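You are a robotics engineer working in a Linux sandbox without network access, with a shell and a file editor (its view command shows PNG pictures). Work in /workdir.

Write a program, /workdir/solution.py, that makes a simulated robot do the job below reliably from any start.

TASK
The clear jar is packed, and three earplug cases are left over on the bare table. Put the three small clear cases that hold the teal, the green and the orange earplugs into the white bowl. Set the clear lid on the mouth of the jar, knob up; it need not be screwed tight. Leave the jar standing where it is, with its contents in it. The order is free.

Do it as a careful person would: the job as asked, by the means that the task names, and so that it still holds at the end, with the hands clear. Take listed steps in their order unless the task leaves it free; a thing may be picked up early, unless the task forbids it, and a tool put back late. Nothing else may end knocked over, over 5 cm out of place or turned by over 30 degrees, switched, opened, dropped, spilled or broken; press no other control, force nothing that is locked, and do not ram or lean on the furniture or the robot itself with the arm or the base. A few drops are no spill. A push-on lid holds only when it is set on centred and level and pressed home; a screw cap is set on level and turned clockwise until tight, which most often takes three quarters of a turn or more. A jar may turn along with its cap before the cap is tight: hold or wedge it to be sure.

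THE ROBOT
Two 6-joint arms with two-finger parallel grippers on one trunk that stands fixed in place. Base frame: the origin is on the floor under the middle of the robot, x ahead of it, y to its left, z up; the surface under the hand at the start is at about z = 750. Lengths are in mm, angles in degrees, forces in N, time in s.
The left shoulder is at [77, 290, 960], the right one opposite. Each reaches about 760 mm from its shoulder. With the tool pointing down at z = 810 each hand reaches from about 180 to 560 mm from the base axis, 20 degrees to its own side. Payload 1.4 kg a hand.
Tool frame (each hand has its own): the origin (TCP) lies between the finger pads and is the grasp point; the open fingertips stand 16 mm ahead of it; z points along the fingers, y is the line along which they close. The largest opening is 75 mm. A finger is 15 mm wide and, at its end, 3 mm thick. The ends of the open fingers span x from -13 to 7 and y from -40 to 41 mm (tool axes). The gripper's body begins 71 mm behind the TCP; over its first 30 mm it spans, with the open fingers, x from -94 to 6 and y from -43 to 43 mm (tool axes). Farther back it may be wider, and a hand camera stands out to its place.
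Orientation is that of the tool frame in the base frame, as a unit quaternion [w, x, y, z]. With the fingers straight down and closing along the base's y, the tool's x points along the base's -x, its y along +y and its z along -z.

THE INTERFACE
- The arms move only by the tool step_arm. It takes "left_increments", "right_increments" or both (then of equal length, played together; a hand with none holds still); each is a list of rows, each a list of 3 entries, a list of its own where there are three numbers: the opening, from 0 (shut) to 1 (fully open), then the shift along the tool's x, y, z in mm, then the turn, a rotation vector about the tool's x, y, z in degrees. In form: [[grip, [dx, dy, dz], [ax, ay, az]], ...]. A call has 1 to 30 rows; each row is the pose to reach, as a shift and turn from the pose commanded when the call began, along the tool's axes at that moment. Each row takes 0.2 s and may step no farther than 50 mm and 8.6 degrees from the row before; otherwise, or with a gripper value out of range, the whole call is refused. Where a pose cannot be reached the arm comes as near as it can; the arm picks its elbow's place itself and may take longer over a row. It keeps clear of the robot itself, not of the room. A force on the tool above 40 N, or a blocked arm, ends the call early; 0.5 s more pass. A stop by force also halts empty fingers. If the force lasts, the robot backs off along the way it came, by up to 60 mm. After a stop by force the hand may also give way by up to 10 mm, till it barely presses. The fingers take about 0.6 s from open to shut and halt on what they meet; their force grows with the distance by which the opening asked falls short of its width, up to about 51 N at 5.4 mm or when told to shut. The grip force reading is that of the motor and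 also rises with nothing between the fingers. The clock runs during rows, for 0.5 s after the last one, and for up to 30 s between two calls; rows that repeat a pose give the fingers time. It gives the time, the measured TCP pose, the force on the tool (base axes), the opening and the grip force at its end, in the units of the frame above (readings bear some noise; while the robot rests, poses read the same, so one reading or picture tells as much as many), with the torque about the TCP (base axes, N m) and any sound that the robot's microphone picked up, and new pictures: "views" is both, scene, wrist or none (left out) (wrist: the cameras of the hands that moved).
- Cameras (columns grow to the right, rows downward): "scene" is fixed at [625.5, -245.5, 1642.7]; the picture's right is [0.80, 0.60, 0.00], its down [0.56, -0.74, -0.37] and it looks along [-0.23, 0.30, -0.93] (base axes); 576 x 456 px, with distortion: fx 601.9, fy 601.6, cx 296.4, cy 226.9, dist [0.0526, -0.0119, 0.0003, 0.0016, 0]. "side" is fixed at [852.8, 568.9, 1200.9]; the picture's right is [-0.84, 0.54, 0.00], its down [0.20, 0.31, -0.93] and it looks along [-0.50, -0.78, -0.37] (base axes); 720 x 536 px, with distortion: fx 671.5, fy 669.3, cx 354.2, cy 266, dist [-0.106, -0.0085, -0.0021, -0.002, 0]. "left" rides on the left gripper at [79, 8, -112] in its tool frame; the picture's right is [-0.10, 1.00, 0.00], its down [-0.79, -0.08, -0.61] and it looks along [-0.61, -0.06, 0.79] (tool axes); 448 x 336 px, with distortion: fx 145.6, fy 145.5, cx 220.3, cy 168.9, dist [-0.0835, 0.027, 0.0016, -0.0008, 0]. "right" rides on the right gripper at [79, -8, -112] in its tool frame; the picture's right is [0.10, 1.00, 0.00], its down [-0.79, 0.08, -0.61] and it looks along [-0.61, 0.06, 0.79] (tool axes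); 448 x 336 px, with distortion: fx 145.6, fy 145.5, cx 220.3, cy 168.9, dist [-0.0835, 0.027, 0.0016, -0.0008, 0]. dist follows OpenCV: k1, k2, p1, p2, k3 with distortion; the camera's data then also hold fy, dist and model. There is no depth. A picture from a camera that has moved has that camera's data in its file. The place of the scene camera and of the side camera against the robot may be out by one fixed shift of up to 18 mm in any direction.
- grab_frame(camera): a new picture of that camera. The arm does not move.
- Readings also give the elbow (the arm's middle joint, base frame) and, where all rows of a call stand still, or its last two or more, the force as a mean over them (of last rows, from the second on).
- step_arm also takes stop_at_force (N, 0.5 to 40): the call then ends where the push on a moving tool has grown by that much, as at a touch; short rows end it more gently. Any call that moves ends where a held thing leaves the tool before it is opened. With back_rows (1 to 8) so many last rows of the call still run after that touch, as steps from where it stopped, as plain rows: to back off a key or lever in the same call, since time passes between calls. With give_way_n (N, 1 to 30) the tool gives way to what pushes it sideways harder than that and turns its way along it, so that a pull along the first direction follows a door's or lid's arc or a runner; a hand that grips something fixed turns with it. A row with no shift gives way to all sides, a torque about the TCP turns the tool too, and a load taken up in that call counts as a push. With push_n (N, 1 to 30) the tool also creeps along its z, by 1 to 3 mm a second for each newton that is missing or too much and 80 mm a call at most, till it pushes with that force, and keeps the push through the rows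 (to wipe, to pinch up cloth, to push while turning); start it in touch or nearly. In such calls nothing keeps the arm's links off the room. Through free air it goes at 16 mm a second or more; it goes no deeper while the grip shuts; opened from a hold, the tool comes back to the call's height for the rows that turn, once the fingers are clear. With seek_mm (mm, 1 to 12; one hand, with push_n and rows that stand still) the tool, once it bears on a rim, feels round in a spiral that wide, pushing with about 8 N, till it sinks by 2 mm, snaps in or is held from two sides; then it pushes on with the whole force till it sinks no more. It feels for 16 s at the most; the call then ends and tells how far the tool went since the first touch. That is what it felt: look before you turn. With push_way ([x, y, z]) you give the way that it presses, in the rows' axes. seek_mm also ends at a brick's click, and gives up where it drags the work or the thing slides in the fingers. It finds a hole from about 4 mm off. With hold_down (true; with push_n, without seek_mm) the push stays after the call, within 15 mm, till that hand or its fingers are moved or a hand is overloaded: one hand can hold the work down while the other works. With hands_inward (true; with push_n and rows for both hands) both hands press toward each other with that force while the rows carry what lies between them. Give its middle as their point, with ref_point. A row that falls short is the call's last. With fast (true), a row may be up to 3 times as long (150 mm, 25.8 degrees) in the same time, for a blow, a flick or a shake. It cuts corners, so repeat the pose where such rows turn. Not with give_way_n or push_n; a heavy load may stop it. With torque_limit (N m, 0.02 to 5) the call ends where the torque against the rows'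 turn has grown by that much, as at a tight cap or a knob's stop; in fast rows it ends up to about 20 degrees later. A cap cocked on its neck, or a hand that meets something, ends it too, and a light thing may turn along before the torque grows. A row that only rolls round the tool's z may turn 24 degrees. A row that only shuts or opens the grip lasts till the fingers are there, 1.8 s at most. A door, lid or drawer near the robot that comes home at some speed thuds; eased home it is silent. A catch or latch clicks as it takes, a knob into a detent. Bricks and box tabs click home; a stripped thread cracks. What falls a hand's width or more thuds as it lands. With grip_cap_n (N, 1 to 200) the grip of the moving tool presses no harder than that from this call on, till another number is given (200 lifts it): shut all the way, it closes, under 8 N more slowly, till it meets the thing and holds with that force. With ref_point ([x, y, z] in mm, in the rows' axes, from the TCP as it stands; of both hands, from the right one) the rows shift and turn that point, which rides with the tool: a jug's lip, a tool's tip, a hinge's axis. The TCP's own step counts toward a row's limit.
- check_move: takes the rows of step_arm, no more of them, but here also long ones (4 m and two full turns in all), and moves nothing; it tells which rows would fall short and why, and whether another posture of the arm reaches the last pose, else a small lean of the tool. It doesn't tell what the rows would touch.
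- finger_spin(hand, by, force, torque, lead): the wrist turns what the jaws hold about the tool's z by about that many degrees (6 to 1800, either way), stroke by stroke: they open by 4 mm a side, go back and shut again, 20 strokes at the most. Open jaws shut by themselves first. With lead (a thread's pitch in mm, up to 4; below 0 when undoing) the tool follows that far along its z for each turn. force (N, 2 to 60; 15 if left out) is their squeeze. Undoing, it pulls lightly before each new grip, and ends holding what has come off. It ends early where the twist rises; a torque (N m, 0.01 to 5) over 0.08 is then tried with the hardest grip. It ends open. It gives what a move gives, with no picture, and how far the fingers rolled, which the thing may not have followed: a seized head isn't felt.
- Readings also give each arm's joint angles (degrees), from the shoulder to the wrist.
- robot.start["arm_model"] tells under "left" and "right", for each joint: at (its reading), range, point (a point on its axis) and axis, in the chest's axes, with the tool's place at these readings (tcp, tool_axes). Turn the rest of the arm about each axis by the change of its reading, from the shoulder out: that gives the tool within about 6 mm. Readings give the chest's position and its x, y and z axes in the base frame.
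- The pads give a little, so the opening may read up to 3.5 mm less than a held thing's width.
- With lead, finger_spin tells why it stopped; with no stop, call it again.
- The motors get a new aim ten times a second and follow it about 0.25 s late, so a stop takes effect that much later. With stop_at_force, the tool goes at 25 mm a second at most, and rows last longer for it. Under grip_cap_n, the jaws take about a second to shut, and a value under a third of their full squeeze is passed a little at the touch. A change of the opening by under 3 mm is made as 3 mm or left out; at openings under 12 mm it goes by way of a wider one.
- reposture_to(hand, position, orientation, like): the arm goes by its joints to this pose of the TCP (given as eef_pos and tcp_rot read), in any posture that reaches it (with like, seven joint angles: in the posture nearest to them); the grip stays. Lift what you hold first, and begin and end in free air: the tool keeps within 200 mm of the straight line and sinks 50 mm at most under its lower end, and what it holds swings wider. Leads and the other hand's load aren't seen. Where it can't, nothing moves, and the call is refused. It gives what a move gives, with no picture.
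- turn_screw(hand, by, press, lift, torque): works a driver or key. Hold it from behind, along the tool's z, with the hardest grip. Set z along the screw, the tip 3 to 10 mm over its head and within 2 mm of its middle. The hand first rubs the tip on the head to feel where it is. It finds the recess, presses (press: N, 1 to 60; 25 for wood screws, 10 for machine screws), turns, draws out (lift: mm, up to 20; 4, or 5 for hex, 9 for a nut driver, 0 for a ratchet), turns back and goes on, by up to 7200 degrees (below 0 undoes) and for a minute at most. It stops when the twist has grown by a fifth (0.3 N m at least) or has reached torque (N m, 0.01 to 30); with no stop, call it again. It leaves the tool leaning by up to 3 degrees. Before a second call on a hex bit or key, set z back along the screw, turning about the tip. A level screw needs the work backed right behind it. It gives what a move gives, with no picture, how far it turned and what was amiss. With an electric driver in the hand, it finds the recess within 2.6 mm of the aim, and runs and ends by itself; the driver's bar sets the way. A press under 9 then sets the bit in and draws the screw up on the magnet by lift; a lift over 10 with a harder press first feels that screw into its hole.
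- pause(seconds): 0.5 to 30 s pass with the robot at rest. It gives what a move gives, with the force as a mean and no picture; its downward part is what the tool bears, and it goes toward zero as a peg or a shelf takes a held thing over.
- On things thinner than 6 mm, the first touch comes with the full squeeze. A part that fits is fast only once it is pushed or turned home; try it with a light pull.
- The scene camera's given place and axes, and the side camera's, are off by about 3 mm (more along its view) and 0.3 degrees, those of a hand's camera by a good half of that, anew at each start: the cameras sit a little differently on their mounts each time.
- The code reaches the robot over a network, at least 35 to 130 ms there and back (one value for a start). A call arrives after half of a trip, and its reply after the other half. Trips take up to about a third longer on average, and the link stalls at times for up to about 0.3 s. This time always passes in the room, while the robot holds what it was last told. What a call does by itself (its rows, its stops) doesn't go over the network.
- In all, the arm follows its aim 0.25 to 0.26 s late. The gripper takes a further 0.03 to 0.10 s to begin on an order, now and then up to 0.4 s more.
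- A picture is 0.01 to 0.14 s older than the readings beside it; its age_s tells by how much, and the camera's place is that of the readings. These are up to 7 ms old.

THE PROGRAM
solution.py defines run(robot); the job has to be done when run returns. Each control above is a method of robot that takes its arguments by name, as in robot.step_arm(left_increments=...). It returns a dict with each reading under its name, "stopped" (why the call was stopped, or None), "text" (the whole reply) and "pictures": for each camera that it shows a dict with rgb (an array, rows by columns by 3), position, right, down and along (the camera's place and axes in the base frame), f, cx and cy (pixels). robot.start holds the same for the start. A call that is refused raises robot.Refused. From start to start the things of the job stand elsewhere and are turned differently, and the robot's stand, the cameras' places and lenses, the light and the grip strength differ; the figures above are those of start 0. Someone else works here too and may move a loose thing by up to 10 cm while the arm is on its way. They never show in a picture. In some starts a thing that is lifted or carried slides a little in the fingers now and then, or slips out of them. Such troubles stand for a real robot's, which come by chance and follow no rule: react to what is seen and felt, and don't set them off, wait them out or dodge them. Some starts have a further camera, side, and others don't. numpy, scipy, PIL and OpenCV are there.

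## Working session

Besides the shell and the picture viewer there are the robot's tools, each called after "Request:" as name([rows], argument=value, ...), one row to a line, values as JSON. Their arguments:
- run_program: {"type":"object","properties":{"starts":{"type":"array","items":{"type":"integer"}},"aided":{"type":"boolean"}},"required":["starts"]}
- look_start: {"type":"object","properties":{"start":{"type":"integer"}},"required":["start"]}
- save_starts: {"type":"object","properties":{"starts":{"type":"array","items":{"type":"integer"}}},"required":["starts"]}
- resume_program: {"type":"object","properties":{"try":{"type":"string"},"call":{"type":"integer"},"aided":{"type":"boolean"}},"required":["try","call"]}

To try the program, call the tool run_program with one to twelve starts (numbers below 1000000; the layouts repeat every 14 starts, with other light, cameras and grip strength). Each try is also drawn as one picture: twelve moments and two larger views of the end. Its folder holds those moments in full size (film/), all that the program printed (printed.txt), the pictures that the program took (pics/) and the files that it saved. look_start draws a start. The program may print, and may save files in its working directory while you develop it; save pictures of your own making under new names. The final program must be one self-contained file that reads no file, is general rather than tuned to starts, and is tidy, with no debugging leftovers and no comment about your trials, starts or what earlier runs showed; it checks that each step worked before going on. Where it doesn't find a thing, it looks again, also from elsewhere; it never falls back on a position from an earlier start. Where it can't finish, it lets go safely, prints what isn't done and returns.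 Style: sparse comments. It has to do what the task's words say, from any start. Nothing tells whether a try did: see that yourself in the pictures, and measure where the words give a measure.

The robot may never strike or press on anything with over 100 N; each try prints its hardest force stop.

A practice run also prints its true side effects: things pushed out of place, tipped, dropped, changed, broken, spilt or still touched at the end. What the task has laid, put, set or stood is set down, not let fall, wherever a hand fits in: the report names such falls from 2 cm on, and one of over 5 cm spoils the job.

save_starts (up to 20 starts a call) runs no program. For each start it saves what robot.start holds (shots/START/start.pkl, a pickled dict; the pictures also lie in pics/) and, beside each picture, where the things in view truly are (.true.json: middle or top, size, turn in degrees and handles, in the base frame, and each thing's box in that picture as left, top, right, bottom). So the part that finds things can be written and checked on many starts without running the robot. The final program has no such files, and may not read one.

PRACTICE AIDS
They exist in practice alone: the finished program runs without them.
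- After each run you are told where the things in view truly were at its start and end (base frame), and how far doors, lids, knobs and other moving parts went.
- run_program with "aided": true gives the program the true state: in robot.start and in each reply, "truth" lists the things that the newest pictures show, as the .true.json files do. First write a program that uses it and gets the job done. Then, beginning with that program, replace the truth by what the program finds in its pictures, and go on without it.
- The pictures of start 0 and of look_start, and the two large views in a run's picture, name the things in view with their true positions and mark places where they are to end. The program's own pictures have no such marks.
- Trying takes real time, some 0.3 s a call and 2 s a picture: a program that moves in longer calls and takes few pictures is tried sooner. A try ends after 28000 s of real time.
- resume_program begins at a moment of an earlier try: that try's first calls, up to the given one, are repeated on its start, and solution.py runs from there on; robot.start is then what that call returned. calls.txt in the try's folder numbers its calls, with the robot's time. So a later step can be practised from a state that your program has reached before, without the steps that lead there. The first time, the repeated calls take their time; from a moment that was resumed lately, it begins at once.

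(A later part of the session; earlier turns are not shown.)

```bash
cd /workdir; for s in 0 3 8; do echo == $s; grep -E "TRIAL|\] lid |hold|end |released|look" runs/006_start$s/out.txt | sed -E "s/err \[[^]]*\] //; s/\('earpl'[^)]*\),? ?//g; s/\('bowl[^)]*\),? ?//g" | cut -c1-150 | head -$((s==0?60:34)); done
```

```text
== 0
[8] look lid moved [2.5 1.8 0. ] {'bow0': 0.66, 'jar1': 0.67, 'lid2': 0.92, 'ora3': 0.79, 'tea4': 0.94, 'tea5': 0.89}
[12] look lid moved [ 0.  -0.7  0. ] {'bow0': 0.0, 'jar1': 0.5, 'lid2': 0.88, 'ora3': 0.73, 'tea4': 0.92, 'tea5': 0.86}
[14] look lid moved [-0.4 -0.1  0. ] {'bow0': 0.0, 'jar1': 0.48, 'lid2': 0.89, 'ora3': 0.82, 'tea4': 0.87, 'tea5': 0.85}
[21] hold 0.82 [0.5 0.4 0.2 0.  0.3 0. ] knob [1.6 1.3 3.4] axis [ 0.5 -0.3]
[27] look jar moved [ 2.3 -0.6  0. ] {'bow0': 0.94, 'jar1': 0.93, 'ora2': 0.0, 'tea3': 0.0, 'tea4': 0.0}
[27] TRIAL 0 0 0 0
[29] lid 0.74 0.85 knob [2.2 1.6 1.8] rel [ -6.3  -0.4 120. ] [ 2.  -1.2] true [ -3.  -1. 119.] tilt 1
[32] lid 0.69 0.81 knob [2.4 1.1 2.1] rel [  1.2  -0.1 106.5] [-0.6  0.6] true [  3.   0. 106.] tilt 2
[35] lid 0.67 0.82 knob [2.7 1.6 2.2] rel [  0.8   1.5 101.3] [0.5 0.1] true [  3.   1. 101.] tilt 1
[37] lid 0.68 0.83 knob [2.7 1.2 2. ] rel [  0.9   1.4 100.9] [ 0.9 -0.8] true [  3.   1. 101.] tilt 0
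[39] lid 0.71 0.82 knob [2.5 0.7 1.5] rel [  2.9   0.2 101.4] [ 0.3 -1.5] true [  5.  -1. 101.] tilt 0
[40] end [('jar l', [627, 51, 873], 0, None), ('knobb', [622, 52, 800], 0, None)]
[42] lid 0.73 0.85 knob [1.6 1.4 2.8] rel [  3.1  -2.6 118.6] [-0.1 -0.6] true [  5.  -3. 118.] tilt 1
[42] TRIAL 6 3 2 0
[44] lid 0.68 0.82 knob [2.2 1.6 1.8] rel [ -6.8  -0.2 109.4] [-3.4  2.6] true [ -6.   0. 109.] tilt 4
[48] lid 0.69 0.82 knob [2.2 1.3 1.1] rel [ -1.7   1.9 111.7] [-6.   1.6] true [ -1.   2. 111.] tilt 6
[50] lid 0.65 0.77 knob [2.8 2.  1.3] rel [-4.3  1.9 98.5] [-3.5  2.3] true [-3.  1. 98.] tilt 6
[52] lid 0.69 0.76 knob [3.1 1.8 0.4] rel [-2.7  1.6 95. ] [-5.5  2.7] true [-3.  2. 94.] tilt 7
[54] lid 0.71 0.78 knob [1.7 1.3 1.6] rel [ 0.8 -0.4 92.8] [-4.5  0.3] true [ 0.  0. 92.] tilt 2
[55] end [('jar l', [629, 49, 864], 2, None), ('knobb', [629, 49, 800], 0, None)]
[57] lid 0.45 0.21 knob [1.7 1.3 2.2] rel [ -1.5   0.2 115.7] [-2.6 -0.4] true [-1.  1. 90.] tilt 1
[57] TRIAL 6 3 2 2
[59] lid 0.37 0.2 knob [1.9 1.5 3. ] rel [ -6.4   2.6 110.7] [-3.1  1.6] true [-3.  3. 90.] tilt 4
[63] lid 0.39 0.16 knob [2.1 1.5 1.9] rel [ -5.    5.5 105.3] [-3.2  1.3] true [-4.  3. 90.] tilt 5
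[65] lid 0.55 0.37 knob [3.3 1.8 0.1] rel [-3.8  3.2 96.4] [-5.5  3. ] true [-7.  4. 90.] tilt 7
[67] lid 0.33 0.17 knob [ 3.7  1.1 -0.7] rel [ 2.5 -0.7 95.4] [-6.6  2.9] true [-7.  4. 90.] tilt 7
[69] lid 0.68 0.75 knob [2.3 1.4 1.7] rel [-1.   1.  91.9] [-1.5 -0.1] true [ 0.  0. 90.] tilt 1
[70] end [('jar l', [636, 48, 863], 1, None), ('knobb', [636, 48, 801], 1, None)]
[72] lid 0.46 0.19 knob [1.5 1.  2.8] rel [ -2.6   2.6 116.2] [-1.2 -0.5] true [ 1.  0. 91.] tilt 1
[72] TRIAL 6 3 2 -2
[74] lid 0.33 0.18 knob [2.3 0.8 2. ] rel [ -6.2   1.3 111. ] [-4.6  1.6] true [-4.  3. 90.] tilt 4
[78] lid 0.36 0.19 knob [2.8 1.  0.9] rel [ -6.1   0.5 109.2] [-4.4  2.5] true [-4.  3. 91.] tilt 5
[81] lid 0.33 0.2 knob [2.8 1.7 0.5] rel [-3.2  1.8 99.2] [-4.   2.3] true [-6.  4. 90.] tilt 6
[83] lid 0.44 0.24 knob [ 3.3  2.  -0.5] rel [ 0.1 -1.8 95. ] [-5.8  2.8] true [-6.  4. 90.] tilt 7
[85] lid 0.68 0.73 knob [2.  1.4 1.2] rel [-1.4  1.1 92.3] [-2.   0.2] true [-1.  1. 90.] tilt 1
[86] end [('jar l', [642, 43, 863], 1, None), ('knobb', [643, 42, 801], 1, None)]
[88] lid 0.38 0.18 knob [1.5 0.7 3.3] rel [ -3.2   1.8 111.6] [-2.2 -0.6] true [ 0.  1. 91.] tilt 0
[88] TRIAL 9 4 2 2.5
[90] lid 0.35 0.08 knob [1.8 1.  1.6] rel [ -5.4   4.1 115.1] [-7.   3.3] true [-5.  5. 90.] tilt 7
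[93] lid 0.37 0.07 knob [2.3 1.  1.9] rel [ -1.8   2.9 107.8] [-7.9  3.8] true [-7.  5. 90.] tilt 8
[96] lid 0.57 0.36 knob [3.3 1.  0.3] rel [-6.1  4.8 96.4] [-6.6  3.8] true [-7.  5. 90.] tilt 8
[98] lid 0.48 0.25 knob [ 3.3  1.3 -0.7] rel [ 1.7  3.1 95.3] [-7.4  4. ] true [-8.  5. 90.] tilt 9
[100] lid 0.69 0.76 knob [1.9 1.3 1.6] rel [-1.3  0.3 92.1] [-2.  -0.3] true [ 0.  0. 90.] tilt 1
[101] end [('jar l', [649, 45, 863], 1, None), ('knobb', [649, 45, 801], 1, None)]
[103] lid 0.5 0.19 knob [1.9 1.3 1.9] rel [ -2.9  -0.4 117.7] [-1.  -0.5] true [ 0.  0. 90.] tilt 0
[103] TRIAL 4 3 1.5 -1.5
[105] lid 0.45 0.14 knob [2.2 0.8 1.2] rel [ -5.4   0.4 117. ] [-3.1  0.9] true [-2.  2. 91.] tilt 3
[109] lid 0.31 0.13 knob [2.9 0.5 1.4] rel [ -3.5  -1.  108.3] [-4.5  1.5] true [-3.  3. 90.] tilt 4
[111] lid 0.45 0.27 knob [1.8 1.3 1.7] rel [ -4.9  -0.2 100.7] [-1.3  1.5] true [-2.  3. 90.] tilt 3
[113] lid 0.64 0.67 knob [2.7 1.2 0.8] rel [-6.2  3.5 95.6] [-3.5  2. ] true [-4.  3. 90.] tilt 5
[115] lid 0.71 0.76 knob [1.7 0.9 1.5] rel [-1.   0.3 92.5] [-2.5  0.4] true [ 1.  1. 90.] tilt 1
[116] end [('jar l', [660, 38, 863], 1, None), ('knobb', [659, 38, 801], 1, None)]
[118] released [('jar l', [659, 37, 863], 0, None), ('knobb', [659, 37, 800], 0, None)]
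== 3
[7] look lid moved [0.5 1.6 0. ] {'bow0': 0.89, 'jar1': 0.54, 'lid2': 0.88, 'ora3': 0.87, 'tea4': 0.95, 'tea5': 0.92}
[11] look lid moved [1.  0.1 0. ] {'bow0': 0.0, 'jar1': 0.51, 'lid2': 0.86, 'ora3': 0.84, 'tea4': 0.92, 'tea5': 0.87}
[14] look lid moved [1.4 0.1 0. ] {'bow0': 0.0, 'jar1': 0.0, 'lid2': 0.84, 'ora3': 0.78, 'tea4': 0.83, 'tea5': 0.81}
[20] hold 0.82 [ 1.4  0.2 -0.4 -0.5 -0.8  0. ] knob [1.  1.3 5.1] axis [-0.2  0.2]
[26] look jar moved [1.  0.4 0. ] {'bow0': 0.95, 'jar1': 0.86, 'ora2': 0.0, 'tea3': 0.94, 'tea4': 0.89}
[26] TRIAL 0 0 0 0
[28] lid 0.84 0.85 knob [0.9 1.  5.6] rel [  2.5  -2.4 117.8] [-0.8  0.7] true [  3.  -2. 118.] tilt 1
[31] lid 0.82 0.84 knob [1.4 0.8 4.8] rel [  0.7   3.  108.9] [-0.6 -0.5] true [  2.   3. 108.] tilt 2
[34] lid 0.83 0.83 knob [2.6 1.1 4.6] rel [-0.1  0.1 95.9] [-1.3  0.4] true [ 1.  0. 96.] tilt 3
[36] lid 0.83 0.84 knob [3.6 2.  4.6] rel [-0.4 -0.  95.1] [0.2 1.3] true [ 1. -1. 95.] tilt 4
[38] lid 0.81 0.81 knob [1.8 1.7 4.1] rel [-0.8  0.8 92.8] [1.1 0.3] true [ 1. -1. 91.] tilt 3
[39] end [('jar l', [546, 68, 864], 3, None), ('knobb', [545, 68, 801], 1, None)]
[41] lid 0.83 0.85 knob [1.2 0.7 4.4] rel [ -1.7   0.6 112.9] [ 1.5 -1.3] true [  0.   0. 112.] tilt 4
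[41] TRIAL 6 3 2 0
[43] lid 0.77 0.79 knob [0.9 0.6 5.2] rel [ -4.1  -0.7 114.7] [-5.5  2.4] true [ -5.   0. 114.] tilt 4
[45] lid 0.79 0.82 knob [1.  2.  4.9] rel [ -3.5   0.9 107.9] [-3.7  3.6] true [ -4.   1. 108.] tilt 5
[48] lid 0.78 0.81 knob [1.2 1.4 5.6] rel [  0.4   1.5 101.9] [-6.2  2.5] true [ -2.   2. 103.] tilt 5
[50] lid 0.79 0.81 knob [0.8 1.3 5.5] rel [  0.1   0.3 101.1] [-3.8  2.3] true [ -1.   1. 101.] tilt 4
[52] lid 0.83 0.84 knob [1.2 1.1 4.6] rel [ -0.2   0.3 100. ] [ 1.1 -0.2] true [  1.  -1. 100.] tilt 1
[53] end [('jar l', [545, 66, 873], 1, None), ('knobb', [544, 67, 801], 1, None)]
[55] lid 0.82 0.85 knob [0.7 1.6 5.7] rel [ -1.   -1.2 120.6] [ 0.9 -0.5] true [  0.  -2. 121.] tilt 2
[55] TRIAL 6 3 2 2
[57] lid 0.7 0.74 knob [0.8 0.8 4.3] rel [ -4.6   2.4 113.4] [-5.3  0.9] true [ -5.   3. 113.] tilt 5
[59] lid 0.7 0.75 knob [0.9 1.3 4.4] rel [ -1.9   3.6 111.3] [-5.5  3.1] true [ -3.   5. 111.] tilt 6
[61] lid 0.78 0.81 knob [0.8 1.2 5.6] rel [ -1.3   3.9 101.3] [-3.8  2.1] true [ -2.   5. 102.] tilt 5
[63] lid 0.79 0.81 knob [0.7 0.9 5.3] rel [  0.6   2.1 100.2] [-3.  2.] true [ -1.   4. 101.] tilt 3
[65] lid 0.81 0.82 knob [0.4 1.2 5.8] rel [ 1.   0.8 98.9] [-0.2  0.9] true [  1.   1. 100.] tilt 1
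[66] end [('jar l', [549, 66, 873], 1, None), ('knobb', [548, 65, 801], 1, None)]
[68] lid 0.81 0.82 knob [1.1 1.  5.2] rel [  0.2  -0.8 117.9] [-0.5 -0.2] true [  1.  -1. 118.] tilt 1
[68] TRIAL 6 3 2 -2
[70] lid 0.74 0.79 knob [0.6 0.9 6.5] rel [ -3.   -0.5 112.4] [-5.2  3. ] true [ -5.   1. 114.] tilt 4
[74] lid 0.73 0.77 knob [0.3 0.5 6.6] rel [ -2.6  -0.7 109.8] [-5.7  2.2] true [ -5.   1. 111.] tilt 4
[76] lid 0.82 0.83 knob [0.3 1.3 6. ] rel [-4.2  0.1 99.7] [-4.  2.] true [ -6.   1. 101.] tilt 4
[78] lid 0.79 0.82 knob [0.1 1.5 6.6] rel [-0.3 -1.2 98.7] [-8.1  2.6] true [-2.  0. 99.] tilt 6
== 8
[7] look lid moved [1.5 1.1 0. ] {'bow0': 0.96, 'jar1': 0.79, 'lid2': 0.85, 'ora3': 0.9, 'tea4': 0.93, 'tea5': 0.97}
[11] look lid moved [0.1 0.5 0. ] {'bow0': 0.84, 'jar1': 0.71, 'lid2': 0.82, 'ora3': 0.87, 'tea4': 0.88, 'tea5': 0.93}
[13] look lid moved [ 0.7 -0.5  0. ] {'bow0': 0.0, 'jar1': 0.0, 'lid2': 0.77, 'ora3': 0.81, 'tea4': 0.79, 'tea5': 0.89}
[21] hold 0.75 [ 0.7 -0.1  0.2  0.7  1.2  0. ] knob [-0.6 -1.2  6.4] axis [ 1.6 -1. ]
[27] look jar moved [ 3.2 -0.2  0. ] {'bow0': 0.95, 'jar1': 0.85, 'ora2': 0.0, 'tea3': 0.0, 'tea4': 0.0}
[27] TRIAL 0 0 0 0
[29] lid 0.69 0.78 knob [-0.8 -1.   6.1] rel [  1.   -0.  118.6] [-1.4  1.2] true [  1.   1. 119.] tilt 1
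[31] lid 0.71 0.78 knob [-0.9 -1.5  7.5] rel [ -0.8   2.5 110.2] [ 2.9 -0.3] true [  1.   2. 112.] tilt 2
[34] lid 0.7 0.77 knob [-1.3 -0.6  7.5] rel [  2.2   0.9 100.4] [1.1 0.5] true [  2.   1. 102.] tilt 1
[36] lid 0.68 0.74 knob [-1.1 -1.1  6.5] rel [  2.4   0.7 102.2] [-1.7 -0.4] true [  2.   0. 103.] tilt 3
[38] lid 0.7 0.74 knob [-1.5 -1.3  6.4] rel [  2.7  -0.2 101.3] [-0.1 -0.5] true [  3.   0. 102.] tilt 2
[39] end [('jar l', [582, 149, 874], 2, None), ('knobb', [579, 149, 800], 0, None)]
[41] lid 0.67 0.75 knob [-0.8 -0.7  7. ] rel [  2.2  -2.1 119.4] [-1.   0.4] true [  2.  -2. 120.] tilt 1
[41] TRIAL 6 3 2 0
[43] lid 0.66 0.74 knob [-0.7 -1.8  7.2] rel [ -3.9   1.  109.6] [-5.5  0.6] true [ -7.   2. 111.] tilt 5
[47] lid 0.69 0.78 knob [-1.1 -1.1  8.2] rel [  0.3  -0.2 108.9] [-6.3  2.4] true [ -4.   1. 111.] tilt 6
[49] lid 0.76 0.81 knob [ 1.  -0.6  6.8] rel [-5.4  2.2 99.8] [-6.8  2.7] true [ -7.   3. 101.] tilt 5
[51] lid 0.72 0.78 knob [ 2.8 -0.2  5.1] rel [-2.   0.6 94.9] [-7.   2.2] true [-2.  0. 95.] tilt 4
[53] lid 0.75 0.78 knob [ 0.7 -0.5  5.2] rel [-0.3 -0.2 90.6] [ 0.1 -0.4] true [ 3. -2. 90.] tilt 3
[54] end [('jar l', [587, 144, 864], 3, None), ('knobb', [585, 146, 802], 3, None)]
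[56] lid 0.7 0.72 knob [ 0.5 -0.5  5.9] rel [-2.3  2.  92.9] [2.6 0.8] true [ 4. -2. 90.] tilt 4
[56] TRIAL 6 3 2 2
[58] lid 0.37 0.16 knob [ 1.9 -0.7  5.9] rel [ -4.5   5.6 118.4] [-7.6  0.2] true [-4. -1. 90.] tilt 4
[62] lid 0.58 0.63 knob [0.6 0.1 7.1] rel [ -8.7   6.  102. ] [-1.9  3.4] true [-1.  0. 91.] tilt 1
[64] lid 0.57 0.56 knob [ 1.3 -0.9  7.1] rel [ -9.6   3.3 100.8] [-6.4  0.5] true [-4. -1. 90.] tilt 5
[66] lid 0.59 0.63 knob [ 1.5 -0.5  6.7] rel [-6.4  2.6 97.7] [-5.8  1.6] true [-4.  0. 91.] tilt 4
[68] lid 0.74 0.78 knob [ 0.9 -0.4  5.4] rel [-0.9  0.3 90.9] [ 1.1 -0.8] true [ 3. -2. 90.] tilt 3
[69] end [('jar l', [601, 138, 864], 3, None), ('knobb', [598, 140, 802], 3, None)]
[71] lid 0.48 0.5 knob [-0.1 -0.5  8.7] rel [ -7.8   5.3 107.7] [ 6.2 -1.3] true [ 3. -2. 90.] tilt 3
[71] TRIAL 6 3 2 -2
[73] lid 0.33 0.12 knob [ 3.5 -0.3  5.7] rel [ -3.5   0.8 115.7] [-14.3   2.8] true [-9.  1. 90.] tilt 9
[75] lid 0.41 0.24 knob [ 1.9 -0.5  6.1] rel [ -4.5  -0.8 113.4] [-3.2  1.4] true [ 0.  0. 90.] tilt 0
[77] lid 0.66 0.73 knob [ 1.  -0.1  5. ] rel [-4.5  2.4 93.9] [-2.4  2.1] true [-3.  0. 90.] tilt 2
[79] lid 0.5 0.27 knob [ 1.1 -0.7  5.8] rel [ 0.7  0.2 97. ] [-5.8  0.1] true [-5. -1. 90.] tilt 5
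```

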